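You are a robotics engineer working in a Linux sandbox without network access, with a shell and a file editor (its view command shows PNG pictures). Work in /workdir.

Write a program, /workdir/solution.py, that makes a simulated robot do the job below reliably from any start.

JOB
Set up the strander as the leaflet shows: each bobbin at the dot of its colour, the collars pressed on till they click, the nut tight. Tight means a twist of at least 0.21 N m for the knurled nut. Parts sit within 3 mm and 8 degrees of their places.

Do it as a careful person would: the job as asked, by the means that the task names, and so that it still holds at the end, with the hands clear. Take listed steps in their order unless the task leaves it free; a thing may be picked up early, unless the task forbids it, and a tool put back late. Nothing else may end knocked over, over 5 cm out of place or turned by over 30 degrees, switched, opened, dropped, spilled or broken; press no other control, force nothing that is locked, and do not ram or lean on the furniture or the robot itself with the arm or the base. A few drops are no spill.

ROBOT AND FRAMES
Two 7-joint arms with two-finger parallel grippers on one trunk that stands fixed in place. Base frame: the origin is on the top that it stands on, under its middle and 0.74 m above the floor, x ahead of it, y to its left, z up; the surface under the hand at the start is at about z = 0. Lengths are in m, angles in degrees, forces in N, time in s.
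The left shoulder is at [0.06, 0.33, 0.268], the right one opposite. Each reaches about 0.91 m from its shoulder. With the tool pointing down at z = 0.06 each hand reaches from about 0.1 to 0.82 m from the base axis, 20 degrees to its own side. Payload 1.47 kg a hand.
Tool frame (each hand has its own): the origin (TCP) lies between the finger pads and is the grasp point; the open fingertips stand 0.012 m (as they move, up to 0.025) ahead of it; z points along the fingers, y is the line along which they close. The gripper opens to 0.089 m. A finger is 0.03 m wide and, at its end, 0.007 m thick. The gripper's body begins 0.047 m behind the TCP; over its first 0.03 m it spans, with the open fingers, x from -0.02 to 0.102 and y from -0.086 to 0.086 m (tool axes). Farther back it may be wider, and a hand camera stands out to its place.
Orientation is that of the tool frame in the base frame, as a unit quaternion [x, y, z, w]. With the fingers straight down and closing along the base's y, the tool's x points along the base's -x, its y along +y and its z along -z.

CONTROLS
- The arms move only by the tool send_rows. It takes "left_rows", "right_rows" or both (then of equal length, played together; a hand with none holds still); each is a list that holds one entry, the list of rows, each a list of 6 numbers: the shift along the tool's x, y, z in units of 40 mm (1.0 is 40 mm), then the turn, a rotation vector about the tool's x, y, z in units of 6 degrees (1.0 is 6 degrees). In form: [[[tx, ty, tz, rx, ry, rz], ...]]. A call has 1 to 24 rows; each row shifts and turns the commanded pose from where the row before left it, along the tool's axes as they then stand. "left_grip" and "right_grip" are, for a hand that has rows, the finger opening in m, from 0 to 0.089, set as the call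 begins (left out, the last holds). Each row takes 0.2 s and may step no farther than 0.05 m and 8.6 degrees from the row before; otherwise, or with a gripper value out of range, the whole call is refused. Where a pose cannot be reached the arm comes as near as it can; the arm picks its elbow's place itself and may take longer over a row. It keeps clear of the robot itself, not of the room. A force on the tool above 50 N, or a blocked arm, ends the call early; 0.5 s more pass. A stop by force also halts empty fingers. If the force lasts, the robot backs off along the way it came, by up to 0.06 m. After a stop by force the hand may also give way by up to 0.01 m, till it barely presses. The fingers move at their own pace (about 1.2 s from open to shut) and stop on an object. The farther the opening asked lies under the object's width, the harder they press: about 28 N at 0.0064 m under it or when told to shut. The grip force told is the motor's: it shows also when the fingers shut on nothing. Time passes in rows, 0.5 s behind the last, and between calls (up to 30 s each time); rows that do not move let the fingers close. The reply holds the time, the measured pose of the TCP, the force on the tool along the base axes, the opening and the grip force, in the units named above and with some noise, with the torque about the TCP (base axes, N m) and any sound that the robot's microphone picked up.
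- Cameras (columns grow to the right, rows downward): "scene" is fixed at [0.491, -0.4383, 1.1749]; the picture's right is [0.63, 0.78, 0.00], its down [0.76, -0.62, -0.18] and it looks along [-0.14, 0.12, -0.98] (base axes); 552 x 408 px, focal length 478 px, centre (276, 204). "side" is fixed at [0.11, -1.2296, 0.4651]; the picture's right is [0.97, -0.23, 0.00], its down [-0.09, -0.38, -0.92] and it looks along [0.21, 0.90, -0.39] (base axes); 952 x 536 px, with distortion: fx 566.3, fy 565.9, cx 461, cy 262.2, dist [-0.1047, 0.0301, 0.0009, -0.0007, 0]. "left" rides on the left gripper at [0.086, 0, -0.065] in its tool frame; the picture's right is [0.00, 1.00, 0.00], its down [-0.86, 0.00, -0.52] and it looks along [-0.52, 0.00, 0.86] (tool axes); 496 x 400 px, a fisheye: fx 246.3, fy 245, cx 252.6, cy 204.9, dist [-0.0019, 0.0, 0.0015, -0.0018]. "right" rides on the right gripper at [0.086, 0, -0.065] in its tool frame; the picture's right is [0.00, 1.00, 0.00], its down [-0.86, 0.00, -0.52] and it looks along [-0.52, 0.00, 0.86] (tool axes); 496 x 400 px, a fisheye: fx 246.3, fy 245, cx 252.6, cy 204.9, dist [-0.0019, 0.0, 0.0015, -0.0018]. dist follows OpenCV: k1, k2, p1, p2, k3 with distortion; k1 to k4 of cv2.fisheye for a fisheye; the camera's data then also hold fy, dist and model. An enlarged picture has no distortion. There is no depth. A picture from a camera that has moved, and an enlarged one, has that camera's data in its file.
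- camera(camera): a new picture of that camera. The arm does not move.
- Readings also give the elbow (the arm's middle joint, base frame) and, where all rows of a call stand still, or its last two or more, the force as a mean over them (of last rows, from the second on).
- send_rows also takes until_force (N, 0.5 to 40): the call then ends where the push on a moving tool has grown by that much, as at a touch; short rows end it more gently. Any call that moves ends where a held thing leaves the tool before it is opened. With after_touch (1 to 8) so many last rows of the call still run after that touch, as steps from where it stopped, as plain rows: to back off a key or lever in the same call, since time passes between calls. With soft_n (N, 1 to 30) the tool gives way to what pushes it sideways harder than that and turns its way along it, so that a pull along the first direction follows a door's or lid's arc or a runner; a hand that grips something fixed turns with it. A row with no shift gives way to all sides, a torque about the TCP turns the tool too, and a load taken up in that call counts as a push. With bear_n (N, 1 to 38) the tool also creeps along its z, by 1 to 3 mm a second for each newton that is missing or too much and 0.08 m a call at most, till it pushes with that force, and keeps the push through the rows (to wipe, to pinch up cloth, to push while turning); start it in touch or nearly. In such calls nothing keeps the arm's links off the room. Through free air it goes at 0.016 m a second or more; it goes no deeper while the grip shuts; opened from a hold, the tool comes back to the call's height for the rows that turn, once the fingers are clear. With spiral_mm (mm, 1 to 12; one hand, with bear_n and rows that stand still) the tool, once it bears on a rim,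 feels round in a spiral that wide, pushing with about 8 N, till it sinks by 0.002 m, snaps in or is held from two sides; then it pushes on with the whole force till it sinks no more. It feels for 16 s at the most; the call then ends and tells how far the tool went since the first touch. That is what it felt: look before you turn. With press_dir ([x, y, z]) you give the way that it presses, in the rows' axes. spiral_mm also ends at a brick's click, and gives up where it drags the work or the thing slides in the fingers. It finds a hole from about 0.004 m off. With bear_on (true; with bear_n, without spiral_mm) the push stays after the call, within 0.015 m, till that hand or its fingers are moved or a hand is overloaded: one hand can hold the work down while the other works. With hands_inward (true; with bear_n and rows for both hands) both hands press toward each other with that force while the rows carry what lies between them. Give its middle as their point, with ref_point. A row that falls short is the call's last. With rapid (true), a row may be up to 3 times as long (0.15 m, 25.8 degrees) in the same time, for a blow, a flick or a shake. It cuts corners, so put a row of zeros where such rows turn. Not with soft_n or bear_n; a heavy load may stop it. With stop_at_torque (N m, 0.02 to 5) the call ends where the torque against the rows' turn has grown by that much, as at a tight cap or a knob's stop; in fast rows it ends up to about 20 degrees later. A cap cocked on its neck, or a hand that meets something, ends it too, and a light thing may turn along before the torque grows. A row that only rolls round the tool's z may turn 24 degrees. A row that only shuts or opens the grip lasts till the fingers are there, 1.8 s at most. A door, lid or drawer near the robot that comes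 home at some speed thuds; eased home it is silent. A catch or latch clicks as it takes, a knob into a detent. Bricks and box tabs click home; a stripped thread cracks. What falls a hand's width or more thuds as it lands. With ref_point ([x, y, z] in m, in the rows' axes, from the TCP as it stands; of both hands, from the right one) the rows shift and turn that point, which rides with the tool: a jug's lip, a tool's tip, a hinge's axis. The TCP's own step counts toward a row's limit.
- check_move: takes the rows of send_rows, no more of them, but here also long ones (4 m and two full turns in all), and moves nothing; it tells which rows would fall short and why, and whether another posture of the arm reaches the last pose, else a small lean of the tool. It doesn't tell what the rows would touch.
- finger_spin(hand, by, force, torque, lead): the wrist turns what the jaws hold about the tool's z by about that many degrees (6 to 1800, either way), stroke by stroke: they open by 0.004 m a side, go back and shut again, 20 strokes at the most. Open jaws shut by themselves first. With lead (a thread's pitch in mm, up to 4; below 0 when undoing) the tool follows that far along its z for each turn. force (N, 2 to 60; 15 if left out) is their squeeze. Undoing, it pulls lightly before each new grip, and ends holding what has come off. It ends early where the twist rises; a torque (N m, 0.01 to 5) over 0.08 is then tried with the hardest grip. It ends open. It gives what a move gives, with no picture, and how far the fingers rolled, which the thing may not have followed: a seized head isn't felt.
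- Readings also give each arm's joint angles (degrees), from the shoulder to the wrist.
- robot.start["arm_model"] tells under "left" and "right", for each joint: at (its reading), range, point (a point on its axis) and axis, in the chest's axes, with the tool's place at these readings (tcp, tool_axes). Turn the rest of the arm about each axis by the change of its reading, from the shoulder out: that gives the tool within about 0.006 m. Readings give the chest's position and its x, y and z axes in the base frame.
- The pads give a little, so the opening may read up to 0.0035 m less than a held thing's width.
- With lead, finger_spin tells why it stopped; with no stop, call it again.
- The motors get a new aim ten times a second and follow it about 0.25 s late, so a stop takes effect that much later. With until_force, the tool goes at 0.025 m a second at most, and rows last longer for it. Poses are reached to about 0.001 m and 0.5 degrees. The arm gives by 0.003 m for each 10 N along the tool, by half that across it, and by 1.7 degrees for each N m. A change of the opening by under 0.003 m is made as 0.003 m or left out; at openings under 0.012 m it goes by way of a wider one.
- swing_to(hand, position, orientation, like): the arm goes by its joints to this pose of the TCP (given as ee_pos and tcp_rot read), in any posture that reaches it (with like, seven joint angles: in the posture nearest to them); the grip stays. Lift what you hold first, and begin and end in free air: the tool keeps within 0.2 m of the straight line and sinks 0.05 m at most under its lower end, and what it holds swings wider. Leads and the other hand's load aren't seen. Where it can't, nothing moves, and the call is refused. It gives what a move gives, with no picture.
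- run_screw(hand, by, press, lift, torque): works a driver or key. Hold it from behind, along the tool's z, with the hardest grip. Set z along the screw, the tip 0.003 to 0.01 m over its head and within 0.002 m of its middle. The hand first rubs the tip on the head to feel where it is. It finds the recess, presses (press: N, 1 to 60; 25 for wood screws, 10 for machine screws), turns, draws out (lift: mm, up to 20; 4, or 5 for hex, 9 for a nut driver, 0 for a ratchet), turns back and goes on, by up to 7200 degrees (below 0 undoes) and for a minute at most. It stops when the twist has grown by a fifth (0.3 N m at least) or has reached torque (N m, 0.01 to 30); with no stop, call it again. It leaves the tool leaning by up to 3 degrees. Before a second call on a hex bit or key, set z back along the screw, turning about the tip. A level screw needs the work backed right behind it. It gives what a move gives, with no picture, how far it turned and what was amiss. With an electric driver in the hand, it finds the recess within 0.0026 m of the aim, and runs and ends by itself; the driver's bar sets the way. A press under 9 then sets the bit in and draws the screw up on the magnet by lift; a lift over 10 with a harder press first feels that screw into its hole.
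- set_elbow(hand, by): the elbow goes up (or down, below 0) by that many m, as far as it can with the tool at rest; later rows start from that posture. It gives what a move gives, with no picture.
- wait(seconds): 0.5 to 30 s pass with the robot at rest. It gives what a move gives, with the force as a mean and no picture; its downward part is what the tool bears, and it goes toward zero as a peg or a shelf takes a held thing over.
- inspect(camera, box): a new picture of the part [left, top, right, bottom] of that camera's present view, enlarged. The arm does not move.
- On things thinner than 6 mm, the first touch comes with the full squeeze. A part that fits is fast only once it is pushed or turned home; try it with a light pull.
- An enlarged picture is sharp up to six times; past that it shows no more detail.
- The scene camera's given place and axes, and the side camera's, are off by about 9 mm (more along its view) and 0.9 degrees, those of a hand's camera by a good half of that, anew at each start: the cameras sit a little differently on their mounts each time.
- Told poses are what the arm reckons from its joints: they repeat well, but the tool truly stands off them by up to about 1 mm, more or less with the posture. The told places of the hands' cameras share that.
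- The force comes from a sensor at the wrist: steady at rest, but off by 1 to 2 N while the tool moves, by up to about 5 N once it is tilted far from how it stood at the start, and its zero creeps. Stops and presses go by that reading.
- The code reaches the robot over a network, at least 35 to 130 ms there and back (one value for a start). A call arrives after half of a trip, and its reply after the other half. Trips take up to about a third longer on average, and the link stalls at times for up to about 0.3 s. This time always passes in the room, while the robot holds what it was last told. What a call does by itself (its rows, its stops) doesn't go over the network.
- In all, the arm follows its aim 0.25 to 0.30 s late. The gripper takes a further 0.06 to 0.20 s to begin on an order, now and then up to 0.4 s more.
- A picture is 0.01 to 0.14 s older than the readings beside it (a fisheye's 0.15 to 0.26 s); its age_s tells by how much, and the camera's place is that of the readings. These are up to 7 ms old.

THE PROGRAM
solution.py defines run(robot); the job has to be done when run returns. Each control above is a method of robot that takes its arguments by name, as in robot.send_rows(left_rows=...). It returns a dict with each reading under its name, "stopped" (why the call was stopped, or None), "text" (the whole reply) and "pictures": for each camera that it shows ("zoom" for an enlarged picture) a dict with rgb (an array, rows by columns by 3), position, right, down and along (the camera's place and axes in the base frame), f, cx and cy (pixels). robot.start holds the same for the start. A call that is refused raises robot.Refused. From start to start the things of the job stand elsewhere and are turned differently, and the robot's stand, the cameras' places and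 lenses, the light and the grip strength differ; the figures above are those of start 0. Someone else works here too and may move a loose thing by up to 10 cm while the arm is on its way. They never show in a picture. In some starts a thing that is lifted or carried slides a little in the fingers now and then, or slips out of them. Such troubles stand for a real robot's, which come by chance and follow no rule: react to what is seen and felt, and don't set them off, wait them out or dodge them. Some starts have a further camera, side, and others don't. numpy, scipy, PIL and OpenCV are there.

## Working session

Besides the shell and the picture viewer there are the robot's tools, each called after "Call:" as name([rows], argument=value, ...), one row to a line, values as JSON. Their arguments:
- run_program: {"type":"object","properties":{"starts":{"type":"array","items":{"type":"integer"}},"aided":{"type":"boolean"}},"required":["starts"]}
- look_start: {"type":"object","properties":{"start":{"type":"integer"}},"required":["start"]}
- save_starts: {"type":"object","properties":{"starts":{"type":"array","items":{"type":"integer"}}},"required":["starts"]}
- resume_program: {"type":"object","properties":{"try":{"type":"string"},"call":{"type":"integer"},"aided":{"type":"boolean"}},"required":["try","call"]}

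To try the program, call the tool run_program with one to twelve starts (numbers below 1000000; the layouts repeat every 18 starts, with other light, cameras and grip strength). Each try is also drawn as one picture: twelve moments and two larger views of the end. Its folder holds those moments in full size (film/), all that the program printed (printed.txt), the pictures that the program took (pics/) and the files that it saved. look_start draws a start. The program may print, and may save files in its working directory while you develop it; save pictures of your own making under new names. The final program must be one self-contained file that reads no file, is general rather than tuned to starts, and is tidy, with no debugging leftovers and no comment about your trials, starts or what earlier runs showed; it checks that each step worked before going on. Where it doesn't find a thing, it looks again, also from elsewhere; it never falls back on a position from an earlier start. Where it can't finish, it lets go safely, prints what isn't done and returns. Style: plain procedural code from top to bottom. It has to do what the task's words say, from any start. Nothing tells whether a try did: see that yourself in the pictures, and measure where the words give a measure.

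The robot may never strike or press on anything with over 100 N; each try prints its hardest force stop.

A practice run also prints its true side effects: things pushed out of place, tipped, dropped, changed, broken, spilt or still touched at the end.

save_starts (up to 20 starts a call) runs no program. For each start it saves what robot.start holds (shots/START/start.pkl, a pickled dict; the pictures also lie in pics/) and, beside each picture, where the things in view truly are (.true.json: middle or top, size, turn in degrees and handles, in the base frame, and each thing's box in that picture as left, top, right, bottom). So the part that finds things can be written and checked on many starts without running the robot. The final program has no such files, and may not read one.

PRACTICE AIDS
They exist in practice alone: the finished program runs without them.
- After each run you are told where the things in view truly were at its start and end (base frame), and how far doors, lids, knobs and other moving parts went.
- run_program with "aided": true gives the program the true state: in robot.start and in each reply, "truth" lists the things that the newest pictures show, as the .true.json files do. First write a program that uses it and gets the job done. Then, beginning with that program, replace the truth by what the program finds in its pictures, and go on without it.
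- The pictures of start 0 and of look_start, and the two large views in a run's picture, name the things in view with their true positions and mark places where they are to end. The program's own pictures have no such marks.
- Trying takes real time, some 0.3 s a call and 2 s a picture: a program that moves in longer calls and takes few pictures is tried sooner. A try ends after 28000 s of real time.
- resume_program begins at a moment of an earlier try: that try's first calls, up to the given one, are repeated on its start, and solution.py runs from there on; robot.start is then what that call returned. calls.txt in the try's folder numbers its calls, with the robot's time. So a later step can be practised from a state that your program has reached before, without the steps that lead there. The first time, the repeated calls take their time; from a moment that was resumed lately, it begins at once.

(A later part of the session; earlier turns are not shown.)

```bash
cd /workdir; cat src/c_room.py
```

```text
# ---------------------------------------------------------------- what stands on the bench

def column(centre, radius, top):
    """An upright body, as its ground plan and its height."""
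    return centre[:2] + radius * level(np.arange(0, 360, 10))[:, :2], top


def block(centre, yaw, along, across, top):
    corners = np.array([[along[i], across[j], 0] for i, j in ((0, 0), (1, 0), (1, 1), (0, 1))])
    return centre[:2] + (corners @ yawed(yaw).T)[:, :2], top


def spindle(number):
    return job.strander.centre + SPINDLE_RING * level(job.strander.yaw + 30 + 60 * number)


def part_bodies(part):
    shape, z = KINDS[part.kind], part.foot[2]
    if part.kind == "plate":
        return [column(part.foot, shape.radius, z + 0.007), column(part.foot, 0.015, z + shape.height)]
    bodies = [column(part.foot, shape.radius, z + shape.height)]
    if part.kind == "bridge":
        ends = (-BRIDGE_HALF_LENGTH, BRIDGE_HALF_LENGTH)
        bodies.append(block(part.foot, part.yaw, ends, (-0.012, 0.012), z + shape.height))
    return bodies


def fixed_bodies():
    """The strander with what is on it, the leaflet, and the robot's feet."""
    centre, yaw = job.strander.centre, job.strander.yaw
    bodies = [block(centre, yaw, (-0.159, 0.159), (-0.069, 0.069), 0.02), column(centre, DISC_RADIUS, DISC_Z),
              column(centre, 0.012, 0.125), column(centre, 0.008, 0.163)]
    bodies += [column(spindle(number), 0.006, 0.105) for number in range(6)]
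    bodies += [column(centre + side * POST_OFFSET * level(yaw), 0.008, 0.207) for side in (-1, 1)]
    for part in job.seated:
        bodies += part_bodies(part)
    foot, facing, sides = job.leaflet.foot, job.leaflet.yaw, (-BOARD_WIDTH / 2, BOARD_WIDTH / 2)
    for share in np.arange(0, 1, 1 / 16):
        bodies.append(block(foot, facing, (share * BOARD_RUN - 0.003, BOARD_FOOT), sides, (share + 1 / 16) * BOARD_RISE))
    for shoulder in job.shoulder.values():
        bodies += [column(shoulder, 0.066, 0.015), column(shoulder, 0.052, 0.33)]
    return bodies + [column(np.zeros(3), 0.052, 0.06), block(np.zeros(3), 0, (-0.12, 0.05), (-0.03, 0.03), 0.12),
                     column(np.array([-0.04, 0]), 0.03, 2.0)]


def hide(seen, view, points, bodies, margin=0.004):
    """Clear in the mask of a flattened view what these bodies cover."""
    corner, step, z = points[0, 0, :2], points[0, 1, 0] - points[0, 0, 0], points[0, 0, 2]
    covered = np.zeros(seen.shape, np.uint8)
    for plan, top in bodies:
        if top > z:
            stretch = (view.position[2] - z) / max(view.position[2] - top, 0.02)
            plan = np.r_[plan, view.position[:2] + (plan - view.position[:2]) * stretch]
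        elif top < z - 0.012:
            continue
        cv2.fillConvexPoly(covered, cv2.convexHull(np.int32((plan - corner) / step + 0.5)), 1)
    seen &= cv2.dilate(covered, np.uint8(ring(0, margin, step))) == 0


# ---------------------------------------------------------------- finding things

def strander_in(view):
    """(score, centre, yaw) of the best match for a grey disc between two blue wings."""
    step = 0.004
    image, points, seen = flatten(view, (0.4, 0.0), 0.03, 0.6, step)
    tints = tint(image)
    grey = zone_mean(likeness(tints, "grey", 1.5) * seen, ring(0, 0.115, step))
    blue = likeness(tints, "base", 2) * seen
    beyond = ring(0.125, 0.18, step)
    offsets = grid(*[(np.arange(len(beyond)) - len(beyond) // 2) * step] * 2)[:, ::-1]
    best = (0.0, None, None)
    for yaw in range(0, 180, 4):
        wings = (np.abs(offsets @ yawed(yaw)[:2, :2]) < (0.16, 0.07)).all(1).reshape(beyond.shape) & beyond
        score = grey * zone_mean(blue, wings)
        if score.max() > best[0]:
            best = (float(score.max()), points.reshape(-1, 3)[score.argmax()] * (1, 1, 0), yaw)
    return best


def dot_places(centre, yaw):
    return centre + DOT_RING * level(yaw + 30 + 60 * np.arange(6)) + DISC_Z * UP


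def dots_in(view):
    """The dots that this view shows, as (number, pixel, colour)."""
    around = np.arange(0, 360, 10)
    one_dot = np.concatenate([circle(radius, 0, around) for radius in (0.0102, 0.0114)])
    disc = np.concatenate([circle(0.0105, DISC_Z, around[::2], place * (1, 1, 0)) for place in dot_places(0, 0)]
                          + [circle(DISC_RADIUS, DISC_Z, around)])
    start = np.r_[job.strander.centre, job.strander.yaw]
    rough, _ = fit_outline(view, disc, upright_frames, start, (0.008, 0.008, 0.004, 2))
    dots = []
    for number, place in enumerate(dot_places(rough[:3], rough[3])):
        fine, share = fit_outline(view, one_dot, upright_frames, np.r_[place, 0], (0.001, 0.001, 0.0005, 0))
        image, _, seen = flatten(view, fine, fine[2], 0.005, 0.001)
        if share > 0.9 and seen.all():
            dots.append((number, project(view, fine[:3]), np.median(image.reshape(-1, 3), 0)))
    return dots


def find_leaflet(views):
    """Fit the leaning board, which stands along one side of the strander, to the paper; tell if it fits."""
    def on_board(sideways, upward):
        return np.array([(share * BOARD_RUN, y, share * BOARD_RISE + 0.003) for y, share in grid(sideways, upward)])

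    edge = BOARD_WIDTH / 2
    across, rising = np.linspace(-edge + 0.01, edge - 0.01, 14), np.linspace(0.03, 0.9, 7)
    inside = np.r_[on_board(across, [0.02, 0.06]), on_board([-edge + 0.005, edge - 0.005], rising),
                   on_board(across[1::3], rising[1:])]
    outside = np.r_[on_board([-edge - 0.008, edge + 0.008], rising), grid([-0.008, -0.02], across, [0])]
    points = np.r_[inside, outside]
    weights = np.r_[np.ones(len(inside)), np.full(len(outside), -1.5)]
    papers = [likeness(tint(view.image), "paper") for view in views]

    def score(guesses, progress):
        places = placed(points, (guesses * (1, 1, 0), yawed(guesses[:, 2])))
        total = 0.0
        for view, paper in zip(views, papers):
            pixels = project(view, places)
            found = sample(cv2.GaussianBlur(paper, (0, 0), 4 - 3 * progress), pixels)
            total = total + ((found - 0.25) * in_sight(view, places, pixels)) @ weights
        return total

    sides = job.strander.yaw + np.array([90, -90])
    guesses = [best_guess(score, np.r_[(job.strander.centre + 0.2 * level(side))[:2], side], (0.04, 0.04, 8))
               for side in sides]
    scores = score(np.array(guesses), 1.0)
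    x, y, yaw = guesses[scores.argmax()]
    job.leaflet = SimpleNamespace(foot=np.array([x, y, 0.0]), yaw=yaw)
    job.wall_yaw = sides[scores.argmax()]
    return scores.max() > 8


def note_bench(view):
    """Add the bare wood in this view to the map of the bench."""
    image, points, seen = flatten(view, (0.4, 0.0), 0.0, 1.0, 0.01)
    wood = np.uint8(seen & (likeness(tint(image), "wood", 1.3) > 0.4))
    job.bench_points = points
    job.bench = job.bench | cv2.morphologyEx(wood, cv2.MORPH_OPEN, np.ones((3, 3), np.uint8))


def wall_body():
    """The wall stands behind the leaflet, where the bench ends."""
    centre, backward = job.strander.centre, level(job.wall_yaw)
    plan, _ = block(job.leaflet.foot, job.leaflet.yaw, (0, BOARD_FOOT), (-BOARD_WIDTH / 2, BOARD_WIDTH / 2), 0)
    behind = ((plan - centre[:2]) @ backward[:2]).max()
    bench = (job.bench_points[job.bench > 0] - centre) @ backward
    while np.count_nonzero(np.abs(bench - behind - 0.015) < 0.005) > 12:
        behind += 0.005
    return block(centre, job.wall_yaw, (behind, 2.0), (-2.0, 2.0), 2.0)


def new_part(kind, foot, yaw=0.0, colour=None):
    return SimpleNamespace(kind=kind, colour=colour, foot=np.array(foot, float), yaw=float(yaw), setbacks=0)


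def name_of(part):
    return f"{part.colour} {part.kind}" if part.colour else part.kind


def peaks(score, points, least, spacing):
    """The points where the score is highest in its surroundings, the best first."""
    score = score.copy()
    while score.max() > least:
        point = points.reshape(-1, 3)[score.argmax()]
        score[apart(points, point) < spacing] = 0
        yield point


def parts_in(view, centre, half):
    """The upright loose parts in a square of the bench, and a test for whether a part would show."""
    step, bodies, found = 0.0015, fixed_bodies(), []
    layers = {}
    for z in (0.05, 0.018):
        image, points, seen = flatten(view, centre, z, half, step)
        hide(seen, view, points, bodies)
        seen &= apart(points, view.position) < 1.25 * (view.position[2] - z)
        layers[z] = (tint(image), points, seen)

    tints, points, seen = layers[0.05]
    core = zone_mean(np.clip((115 - lightness(tints)) / 30, 0, 1) * seen, ring(0, 0.011, step))
    for colour in BOBBIN_COLOURS:
        face = zone_mean(likeness(tints, colour, 1.3) * seen, ring(0.0155, 0.0215, step))
        found += [new_part("bobbin", point * (1, 1, 0), colour=colour) for point in peaks(face * core, points, 0.55, 0.05)]

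    tints, points, seen = layers[0.018]
    free = seen.copy()
    hide(free, view, points, [body for part in found for body in part_bodies(part)], 0.002)
    _, labels, stats, _ = cv2.connectedComponentsWithStats(np.uint8(free & (likeness(tints, "bridge", 1.3) > 0.3)))
    for label in 1 + np.flatnonzero(stats[1:, cv2.CC_STAT_AREA] > 0.005 / step ** 2):
        (x, y), sizes, angle = cv2.minAreaRect(np.float32(points[labels == label][:, :2]))
        if abs(max(sizes) - 2 * BRIDGE_HALF_LENGTH) < 0.02 and min(sizes) < 0.07:
            found.append(new_part("bridge", (x, y, 0), angle + (90 if sizes[0] < sizes[1] else 0)))
    for point in peaks(zone_mean(likeness(tints, "plate", 1.3) * free, ring(0.017, 0.042, step)), points, 0.45, 0.09):
        found.append(new_part("plate", (point + (point - view.position) * 0.013 / view.position[2]) * (1, 1, 0)))
    hide(free, view, points, [body for part in found for body in part_bodies(part)], 0.002)
    wood = zone_mean(likeness(tints, "wood", 2), ring(0.018, 0.026, step))
    light = np.log(lightness(tints) + 10)
    for kind, colour, slack, contrast in (("collar", "collar", 1.3, 0.3), ("nut", "nut", 1.0, 0.4), ("die", "grey", 1.3, 1.0)):
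        face = ring(0.0065, KINDS[kind].radius - 0.0015, step)
        hole = zone_mean(light, face) - zone_mean(light, ring(0, 0.003, step))
        score = zone_mean(likeness(tints, colour, slack) * free, face)
        score *= np.tanh(hole / contrast) * np.clip(wood / 0.35, 0, 1)
        found += [new_part(kind, point * (1, 1, 0)) for point in peaks(score, points, 0.4, 0.022)]

    def would_show(part):
        _, points, seen = layers[0.05 if part.kind == "bobbin" else 0.018]
        plan = np.concatenate([plan for plan, _ in part_bodies(part)])
        cells = np.int32((plan - points[0, 0, :2]) / step + 0.5)
        shown = seen if part.kind == "bobbin" else free
        return (cells >= 0).all() and (cells < len(seen)).all() and shown[cells[:, 1], cells[:, 0]].all()

    return found, would_show


def fit_part(view, part, spread):
    """[x, y, z, yaw] of an upright part near where it is expected, and the share of its edges that shows."""
    yaw = part.yaw
    if part.kind == "plate":
        image, points, _ = flatten(view, part.foot, part.foot[2] + 0.006, 0.042, 0.001)
        eyelets = (np.abs(apart(points, part.foot) - EYELET_RING) < 0.005) * np.maximum(tint(image)[..., 2] - 110, 0)
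        yaw = bearing((eyelets[..., None] * level(6 * bearing(points - part.foot))).sum((0, 1))) / 6
    edges = outline(part.kind, bearing(view.position - part.foot) - yaw)
    spread = (*spread, {"plate": 2, "bridge": 1}.get(part.kind, 0))
    return fit_outline(view, edges, upright_frames, np.r_[part.foot, yaw], spread)
```

```bash
cd /workdir; cat src/d_plan.py src/e_learn.py
```

```text
# ---------------------------------------------------------------- room for the hands

def other(hand):
    return HANDS[1 - HANDS.index(hand)]


def raised(stances, rise):
    return stances + (0, 0, rise, 0, 0)


def fingertip(opening):
    """How far the fingertips stand ahead of the TCP."""
    return np.sqrt(0.056 ** 2 - (opening / 2 - 0.009) ** 2) - 0.031


def hand_points(opening):
    """Points that fill the fingers, their links, the gripper's body and its camera, in the tool frame."""
    tip, half = fingertip(opening), opening / 2
    boxes = [((-0.015, 0.015), (half, half + 0.007), (tip - 0.012, tip)),
             ((-0.015, 0.015), (half, half + 0.013), (tip - 0.04, tip - 0.012)),
             ((-0.012, 0.012), (half, half + 0.017), (tip - 0.055, tip - 0.04)),
             ((-0.008, 0.008), (half, 0.052 + 0.39 * opening), (-0.1, -0.028 - 0.3 * opening)),
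             ((-0.022, 0.03), (0, 0.051), (-0.08, -0.046)), ((-0.037, 0.037), (0, 0.051), (-0.15, -0.08)),
             ((-0.057, -0.033), (0, 0.017), (-0.118, -0.082)), ((0.037, 0.075), (0, 0.006), (-0.125, -0.088)),
             ((0.075, 0.105), (0, 0.014), (-0.098, -0.064))]
    points = np.concatenate([grid(*[np.linspace(low, high, int((high - low) / 0.014) + 2) for low, high in box])
                             for box in boxes])
    return np.r_[points, points * (1, -1, 1)]


def part_points(kind):
    """Points under a part, in its own frame."""
    points = grid([0.5, 1], np.arange(0, 360, 20))
    points = KINDS[kind].radius * points[:, :1] * level(points[:, 1])
    if kind == "bridge":
        points = np.r_[points, grid(np.linspace(-1, 1, 21) * BRIDGE_HALF_LENGTH, [-0.012, 0.012], [0])]
    return points


def arm_shape(hand, stances):
    """With the elbow up: the span from shoulder to wrist, the wrist's twist, points round the links, the elbow."""
    position, axes = frame_of(stances)
    shoulder, pointing = job.shoulder[hand], axes[..., 2]
    flange = position - TOOL_LENGTH * pointing
    wrist = flange + WRIST_OFFSET * square_to(pointing, shoulder - flange)
    span = length(wrist - shoulder)[..., None]
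    outward, along = (wrist - shoulder) / span, (UPPER_ARM ** 2 + span ** 2 - FOREARM ** 2) / (2 * span)
    elbow = shoulder + along * outward + np.sqrt(np.maximum(UPPER_ARM ** 2 - along ** 2, 0)) * square_to(outward, UP)
    centres = np.stack([elbow, (elbow + wrist) / 2, wrist, flange, flange + 0.07 * pointing], -2)
    points = centres[..., None, :] + 0.045 * np.r_[level(np.arange(0, 360, 45)), [-UP]]
    twist = wrap(stances[..., 3] - bearing(flange - shoulder))
    return span[..., 0], twist, points.reshape(*span.shape[:-1], 45, 3), elbow


def cells_of(points):
    return np.int32(np.round(points[..., :2] / MAP_STEP)) + MAP_CELLS // 2


def height_maps(hand, without=None):
    """The tops of all that this hand could hit, with things widened by each of the margins."""
    bodies = fixed_bodies() + [job.wall, column(job.shoulder[other(hand)], 0.06, 2.0)]
    bodies += [body for part in job.loose if part is not without for body in part_bodies(part)]
    maps = []
    for margin in MARGINS:
        heights = np.zeros((MAP_CELLS, MAP_CELLS), np.float32)
        for plan, top in sorted(bodies, key=lambda body: body[1]):
            cv2.fillConvexPoly(heights, cells_of(plan), float(top))
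            cv2.polylines(heights, [cells_of(plan)], True, float(top), round(2 * margin / MAP_STEP))
        maps.append(heights)
    return maps


def overlap(heights, points):
    """How far the deepest of these points lies under the map."""
    cells = np.clip(cells_of(points), 0, MAP_CELLS - 1)
    return (heights[cells[..., 1], cells[..., 0]] - points[..., 2]).max(-1)


def stance_costs(hand, stances, prices, opening, rise, maps):
    """These prices plus how awkward each stance is, with a way straight up from it; infinite where it won't do."""
    costs = prices + np.zeros(len(stances))
    for height in (0, rise):
        hopeful = np.flatnonzero(np.isfinite(costs))
        span, twist, arm, _ = arm_shape(hand, raised(stances[hopeful], height))
        room = np.minimum((span - SHORTEST_SPAN) / 0.05, (LONGEST_SPAN - span) / 0.03)
        costs[hopeful] += 0.3 * (twist / WIDEST_TWIST) ** 4 + 1.5 * np.clip(1 - room, 0, 1) ** 2
        costs[hopeful[(room < 0) | (np.abs(twist) > WIDEST_TWIST) | (overlap(maps[-1], arm) > 0)]] = np.inf
    tight = np.flatnonzero(np.isfinite(costs))
    points = placed(hand_points(opening), frame_of(stances[tight]))
    for heights, price in zip(maps[::-1], (0.7, 3.0, np.inf)):
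        touching = overlap(heights, points) > -0.001
        tight, points = tight[touching], points[touching]
        costs[tight] += price
    return costs


def route(hand, start, goal, points, maps):
    """The lowest clear way round the arm's base between two stances, in finer steps if it is narrow; or None."""
    shoulder = job.shoulder[hand]
    ends = np.array([[bearing(end[:3] - shoulder), apart(end, shoulder), end[2],
                      wrap(end[3] - bearing(end[:3] - shoulder)), end[4]] for end in (start, goal)])
    wrist = job.readings[f"{hand}_joint angles"][6] * np.sign(shoulder[1])
    ends[0, 3] = wrist + wrap(ends[0, 3] - wrist)
    swing, stretch, _, twist, tilt = ends[1] - ends[0]
    ways = []
    for (heights, pace), bulge in itertools.product(zip(maps[::-1], (1, 0.4, 0.3)), BULGES):
        if ways and bulge == 0:
            break
        distance = np.hypot(np.radians(swing) * ends[:, 1].max(), abs(stretch) + 3 * abs(bulge))
        count = int(max(distance / 0.022, np.hypot(swing + twist, tilt) / 7) / pace) + 2
        azimuth, radius, z, twists, lean = np.linspace(*ends, count).T
        radius = radius + bulge * np.sin(np.linspace(0, np.pi, count))
        way = np.column_stack([shoulder[:2] + radius[:, None] * level(azimuth)[:, :2], z, azimuth + twists, lean])
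        body = placed(points, frame_of(way))
        z = z + np.maximum(np.maximum(overlap(heights, body) + 0.012, CARRY_Z - body[..., 2].min(1)), 0)
        z = np.minimum(np.maximum.accumulate(z), np.maximum.accumulate(z[::-1])[::-1])
        way[:, 2] = np.maximum(z, np.maximum(np.r_[z[1:], 0], np.r_[0, z[:-1]]))
        way = np.r_[[start], way, [goal]]
        span, _, arm, _ = arm_shape(hand, way)
        trouble = np.maximum(np.maximum(SHORTEST_SPAN - span, span - LONGEST_SPAN), overlap(heights, arm))
        if trouble.max() <= max(trouble[0], 0) + 0.002 and radius.min() > 0.08 and z.max() < 0.55:
            ways.append((way[:, 2].sum(), way[1:]))
    return min(ways, key=lambda way: way[0])[1] if ways else None


# ---------------------------------------------------------------- moving

def call(control, **arguments):
    reply = getattr(job.robot, control)(**arguments)
    job.readings.update(reply)
    return reply


def tool(hand):
    """The tool's frame as the arm reads it."""
    return np.array(job.readings[f"{hand}_ee_pos"]), Rotation.from_quat(job.readings[f"{hand}_tcp_rot"]).as_matrix()


def jaws(hand):
    return job.readings[f"{hand}_grip_width"]


def rows_along(start, stances, stride, sweep=8):
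    """The rows that lead from a frame through these stances."""
    (position, axes), rows = start, []
    for goal, goal_axes in zip(*frame_of(np.array(stances))):
        turn = Rotation.from_matrix(axes.T @ goal_axes).as_rotvec(degrees=True)
        count = int(max(length(goal - position) / stride, length(turn) / sweep)) + 1
        for _ in range(count):
            rows.append(np.r_[axes.T @ (goal - position) / count / 0.04, turn / count / 6].tolist())
            axes = axes @ Rotation.from_rotvec(turn / count, degrees=True).as_matrix()
        position = goal
    return rows


def send(hand, rows, **options):
    return call("send_rows", **{f"{hand}_rows": [rows]}, **options)


def move(hand, stances, stride=0.04, **options):
    """Take the hand through these stances; tell why it stopped short, if it did."""
    rows = rows_along(job.aim[hand], stances, stride)
    for first in range(0, len(rows), 24):
        stopped = send(hand, rows[first:first + 24], **options)["stopped"]
        if stopped:
            job.aim[hand] = tool(hand)
            return stopped
    job.aim[hand] = frame_of(stances[-1])
    return None


def glide(hand, stances, within=0.002):
    """Move through free air, and make up for what the arm misses at the end."""
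    position, axes = frame_of(stances[-1])
    for _ in range(4):
        stopped = move(hand, stances)
        if stopped:
            raise Setback(f"the {hand} hand was {stopped}")
        miss = max(length(tool(hand)[0] - position), 0.05 * np.abs(tool(hand)[1] - axes).max())
        if miss < within:
            return
        job.aim[hand], stances = tool(hand), stances[-1:]
    if miss > 0.005:
        raise Setback(f"the {hand} hand falls short")


def set_jaws(hand, opening):
    send(hand, [STILL], **{f"{hand}_grip": float(opening)})


def in_reach(hand, stances):
    marks = np.unique(np.linspace(0, len(stances) - 2, 20).astype(int))
    rows = rows_along(job.aim[hand], [*stances[marks], stances[-1]], 1.0, 180)
    return "fall short" not in job.robot.check_move(**{f"{hand}_rows": [rows]})["text"]


def follow(hand, way):
    """Go up, across in stretches and down, keeping the elbow up as the way was planned."""
    if way[0, 2] > job.aim[hand][0][2] + 0.005:
        glide(hand, way[:1])
    for stretch in np.array_split(way[:-1], len(way) // 20 + 1):
        glide(hand, stretch, 0.005)
        if length(arm_shape(hand, stretch[-1])[3] - job.readings[f"{hand}_elbow"]) > 0.04:
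            call("set_elbow", hand=hand, by=0.15)
    glide(hand, way[-1:])


def go_to_best(hand, stances, costs, rise, maps, load=np.zeros((0, 3))):
    """Travel to a place straight above the cheapest of these stances that the arm can get to; tell which."""
    points = np.r_[hand_points(jaws(hand)), load]
    for choice in np.argsort(costs)[:min(np.isfinite(costs).sum(), 12)]:
        way = route(hand, stance_of(job.aim[hand]), raised(stances[choice], rise), points, maps)
        if way is not None and in_reach(hand, np.r_[way, [stances[choice]]]):
            job.parked.discard(hand)
            follow(hand, way)
            return choice
    raise Setback(f"the {hand} hand finds no way")


def park(hand):
    """Swing the arm out to its own side, high over the bench."""
    if hand in job.parked:
        return
    shoulder, maps = job.shoulder[hand], height_maps(hand)
    azimuth, radius = grid(np.arange(-15, 166, 15) * np.sign(shoulder[1]), [0.42, 0.32]).T
    stances = np.column_stack([shoulder[:2] + radius[:, None] * level(azimuth)[:, :2],
                               np.full(len(radius), PARK_Z), azimuth, np.zeros(len(radius))])
    costs = stance_costs(hand, stances, np.abs(np.abs(azimuth) - 95) / 20 - radius, jaws(hand), 0, maps)
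    go_to_best(hand, stances, costs, 0, maps)
    job.parked.add(hand)


def take_picture(camera):
    call("wait", seconds=0.5)
    return as_view(camera, call("camera", camera=camera)["pictures"][camera])


def close_up(hand, point, radius):
    """An enlarged picture of what lies within this radius of a point."""
    call("wait", seconds=0.5)
    position, axes = tool(hand)
    lens = job.lens[hand]
    lens.told = (position + axes @ lens.on_tool[0], axes @ lens.on_tool[1])
    pixel = project(mounted(lens, job.mount[hand]), point)
    size = np.array(lens.image.shape[1::-1])
    half = int(np.clip(lens.focal[0] * radius / length(point - lens.position), 41, size.min() // 2))
    middle = np.clip(np.round(pixel), half, size - half)
    box = [int(edge) for edge in (*middle - half, *middle + half)]
    return as_view(hand, call("inspect", camera=hand, box=box)["pictures"]["zoom"])


def look_stances(point, distance, slant=15):
    """Stances that have a point at this distance from the camera, so many degrees off the tool's axis."""
    heading, lean = grid(np.arange(0, 360, 15), [-20, -10, 0, 10, 20, 35, 50]).T
    sight = CAMERA_AT + distance * np.array([-np.sin(np.radians(slant)), 0, np.cos(np.radians(slant))])
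    return np.column_stack([point - tool_axes(heading, lean) @ sight, heading, lean])


def look_costs(hand, stances, maps, heading=None):
    heading = stance_of(job.aim[hand])[3] if heading is None else heading
    prices = ((stances[:, 4] - 3) / 15) ** 2 + np.abs(wrap(stances[:, 3] - heading)) / 120
    return stance_costs(hand, stances, prices, jaws(hand), 0, maps)
# ---------------------------------------------------------------- getting to know the bench

def get_bearings():
    """Find the strander, the leaflet and the wall roughly, turning the hands in place if need be."""
    cameras, pictures = ("scene", *HANDS), job.robot.start["pictures"]
    job.gain = {camera: balance(camera, pictures[camera]) for camera in cameras}
    views = [as_view(camera, pictures[camera]) for camera in cameras]
    for hand in HANDS:
        job.aim[hand] = position, axes = tool(hand)
        job.lens[hand] = lens = as_view(hand, pictures[hand])
        lens.on_tool = (axes.T @ (lens.told[0] - position), axes.T @ lens.told[1])
    for twist in (90, 0, -90, None):
        score, centre, yaw = max(map(strander_in, views), key=lambda match: match[0])
        job.strander = SimpleNamespace(centre=centre, yaw=yaw, shift={})
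        if score > 0.17 and find_leaflet(views):
            break
        if twist is None:
            raise Setback("the strander and its leaflet are not in sight")
        for hand in HANDS:
            start = stance_of(job.aim[hand])
            azimuth = bearing(start[:3] - job.shoulder[hand])
            twists = np.linspace(wrap(start[3] - azimuth), twist, 12)
            glide(hand, np.array([[*start[:3], azimuth + step, 0] for step in twists]))
        views += [take_picture(camera) for camera in cameras]
    for view in views:
        note_bench(view)
    job.wall = wall_body()
    job.overviews = views


def calibrate(hand):
    """Look at the dots from several sides: that tells where they are and how the camera sits on the hand."""
    strander, sightings, first = job.strander, [], not job.strander.shift
    azimuth = bearing(strander.centre - job.shoulder[hand])

    def misses(guess):
        places = dot_places(np.r_[guess[:2], 0], guess[2])
        seen = [(project(mounted(view, guess[3:]), places[number]) - pixel) * length(places[number] - view.position)
                / view.focal[0] / 0.0003 for view, number, pixel, _ in sightings]
        return np.r_[np.ravel(seen), (guess - expected) / leeway]

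    for twist, distance, slant, sideways in CALIBRATION_VIEWS:
        maps = height_maps(hand)
        stances = look_stances(strander.centre + DISC_Z * UP, distance, slant)
        stances[:, :3] += sideways * level(stances[:, 3] + 90)
        twists = wrap(stances[:, 3] - azimuth)
        costs = look_costs(hand, stances, maps) + np.abs(twists - twist) / 20
        try:
            go_to_best(hand, stances, costs, 0, maps)
        except Setback:
            continue
        if not sightings:
            job.overviews.append(take_picture(hand))
            if first:
                _, strander.centre, yaw = strander_in(job.overviews[-1])
                strander.yaw += wrap(yaw - strander.yaw, 180)
            expected = np.r_[strander.centre[:2], strander.yaw, np.zeros(6)]
            leeway = np.r_[(0.02, 0.02, 5) if first else (0.001, 0.001, 0.2), [0.005] * 3, [0.01] * 3]
        view = close_up(hand, strander.centre + DISC_Z * UP, 0.075 if sightings else 0.14)
        sightings += [(view, *dot) for dot in dots_in(view)]
        guess = least_squares(misses, expected, loss="soft_l1", x_scale=leeway).x
        job.mount[hand] = guess[3:]
        if first:
            strander.centre, strander.yaw = np.r_[guess[:2], 0], guess[2]
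        strander.shift[hand] = np.r_[guess[:2], 0] - strander.centre
    if len(sightings) < 6:
        raise Setback(f"the {hand} camera does not make out the dots")
    job.dots += [(number, colour) for _, number, _, colour in sightings]


def spindles_by_colour():
    """The number of the spindle beside each colour's dot."""
    misses = np.zeros((6, 6))
    for number, colour in job.dots:
        misses[:, number] += length((tint([COLOURS[name] for name in BOBBIN_COLOURS]) - tint(colour)) * (1, 1, 0.1))
    counts = np.bincount([number for number, _ in job.dots], minlength=6)
    if np.count_nonzero(counts) < 5:
        raise Setback("the dots' colours cannot be made out")
    return dict(zip(BOBBIN_COLOURS, linear_sum_assignment(misses / np.maximum(counts, 1))[1]))


def note_parts(view, centre):
    """Bring the list of loose parts up to date, most exactly round a point of the bench."""
    note_bench(view)
    found, would_show = parts_in(view, centre, 0.33)
    for part in found:
        if apart(part.foot, centre) < 0.1 or part.kind == "bridge":
            fit, _ = fit_part(view, part, (0.002, 0.002, 0))
            part.foot, part.yaw = fit[:3], fit[3]
    job.loose = found + [part for part in job.loose if not would_show(part) and not any(
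        new.kind == part.kind and apart(new.foot, part.foot) < 1.8 * KINDS[part.kind].radius for new in found)]


def take_stock():
    """Go over the first pictures again, now that the hand cameras are calibrated."""
    views = [mounted(view, job.mount[view.camera]) for view in job.overviews if view.camera in HANDS]
    find_leaflet(job.overviews)
    for view in views:
        note_parts(view, view.position + 0.15 * view.axes[:, 2])
    job.wall = wall_body()


def look_at(point, hands, distance, heading=None):
    """Look down on a point of the bench with the hand that can do it best."""
    options = []
    for hand in hands:
        maps, stances = height_maps(hand), np.r_[look_stances(point, distance), look_stances(point, distance + 0.08)]
        costs = look_costs(hand, stances, maps, heading) + (hand in job.parked) + np.repeat([0, 1], len(stances) // 2)
        options.append((costs.min(), hand, stances, costs, maps))
    _, hand, stances, costs, maps = min(options, key=lambda option: option[0])
    park(other(hand))
    go_to_best(hand, stances, costs, 0, maps)
    note_parts(take_picture(hand), point)


def lookouts():
    """Points from which to search the bench, those near the strander first."""
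    centre, backward = job.strander.centre, yawed(job.wall_yaw)
    points = centre + grid([-0.4, -0.15, 0.12], [-0.8, -0.52, -0.25, 0, 0.25, 0.52, 0.8], [0]) @ backward.T
    points = points[points[:, 0] > -0.05]
    return points[np.argsort(np.abs(apart(points, centre) - 0.25))]
```

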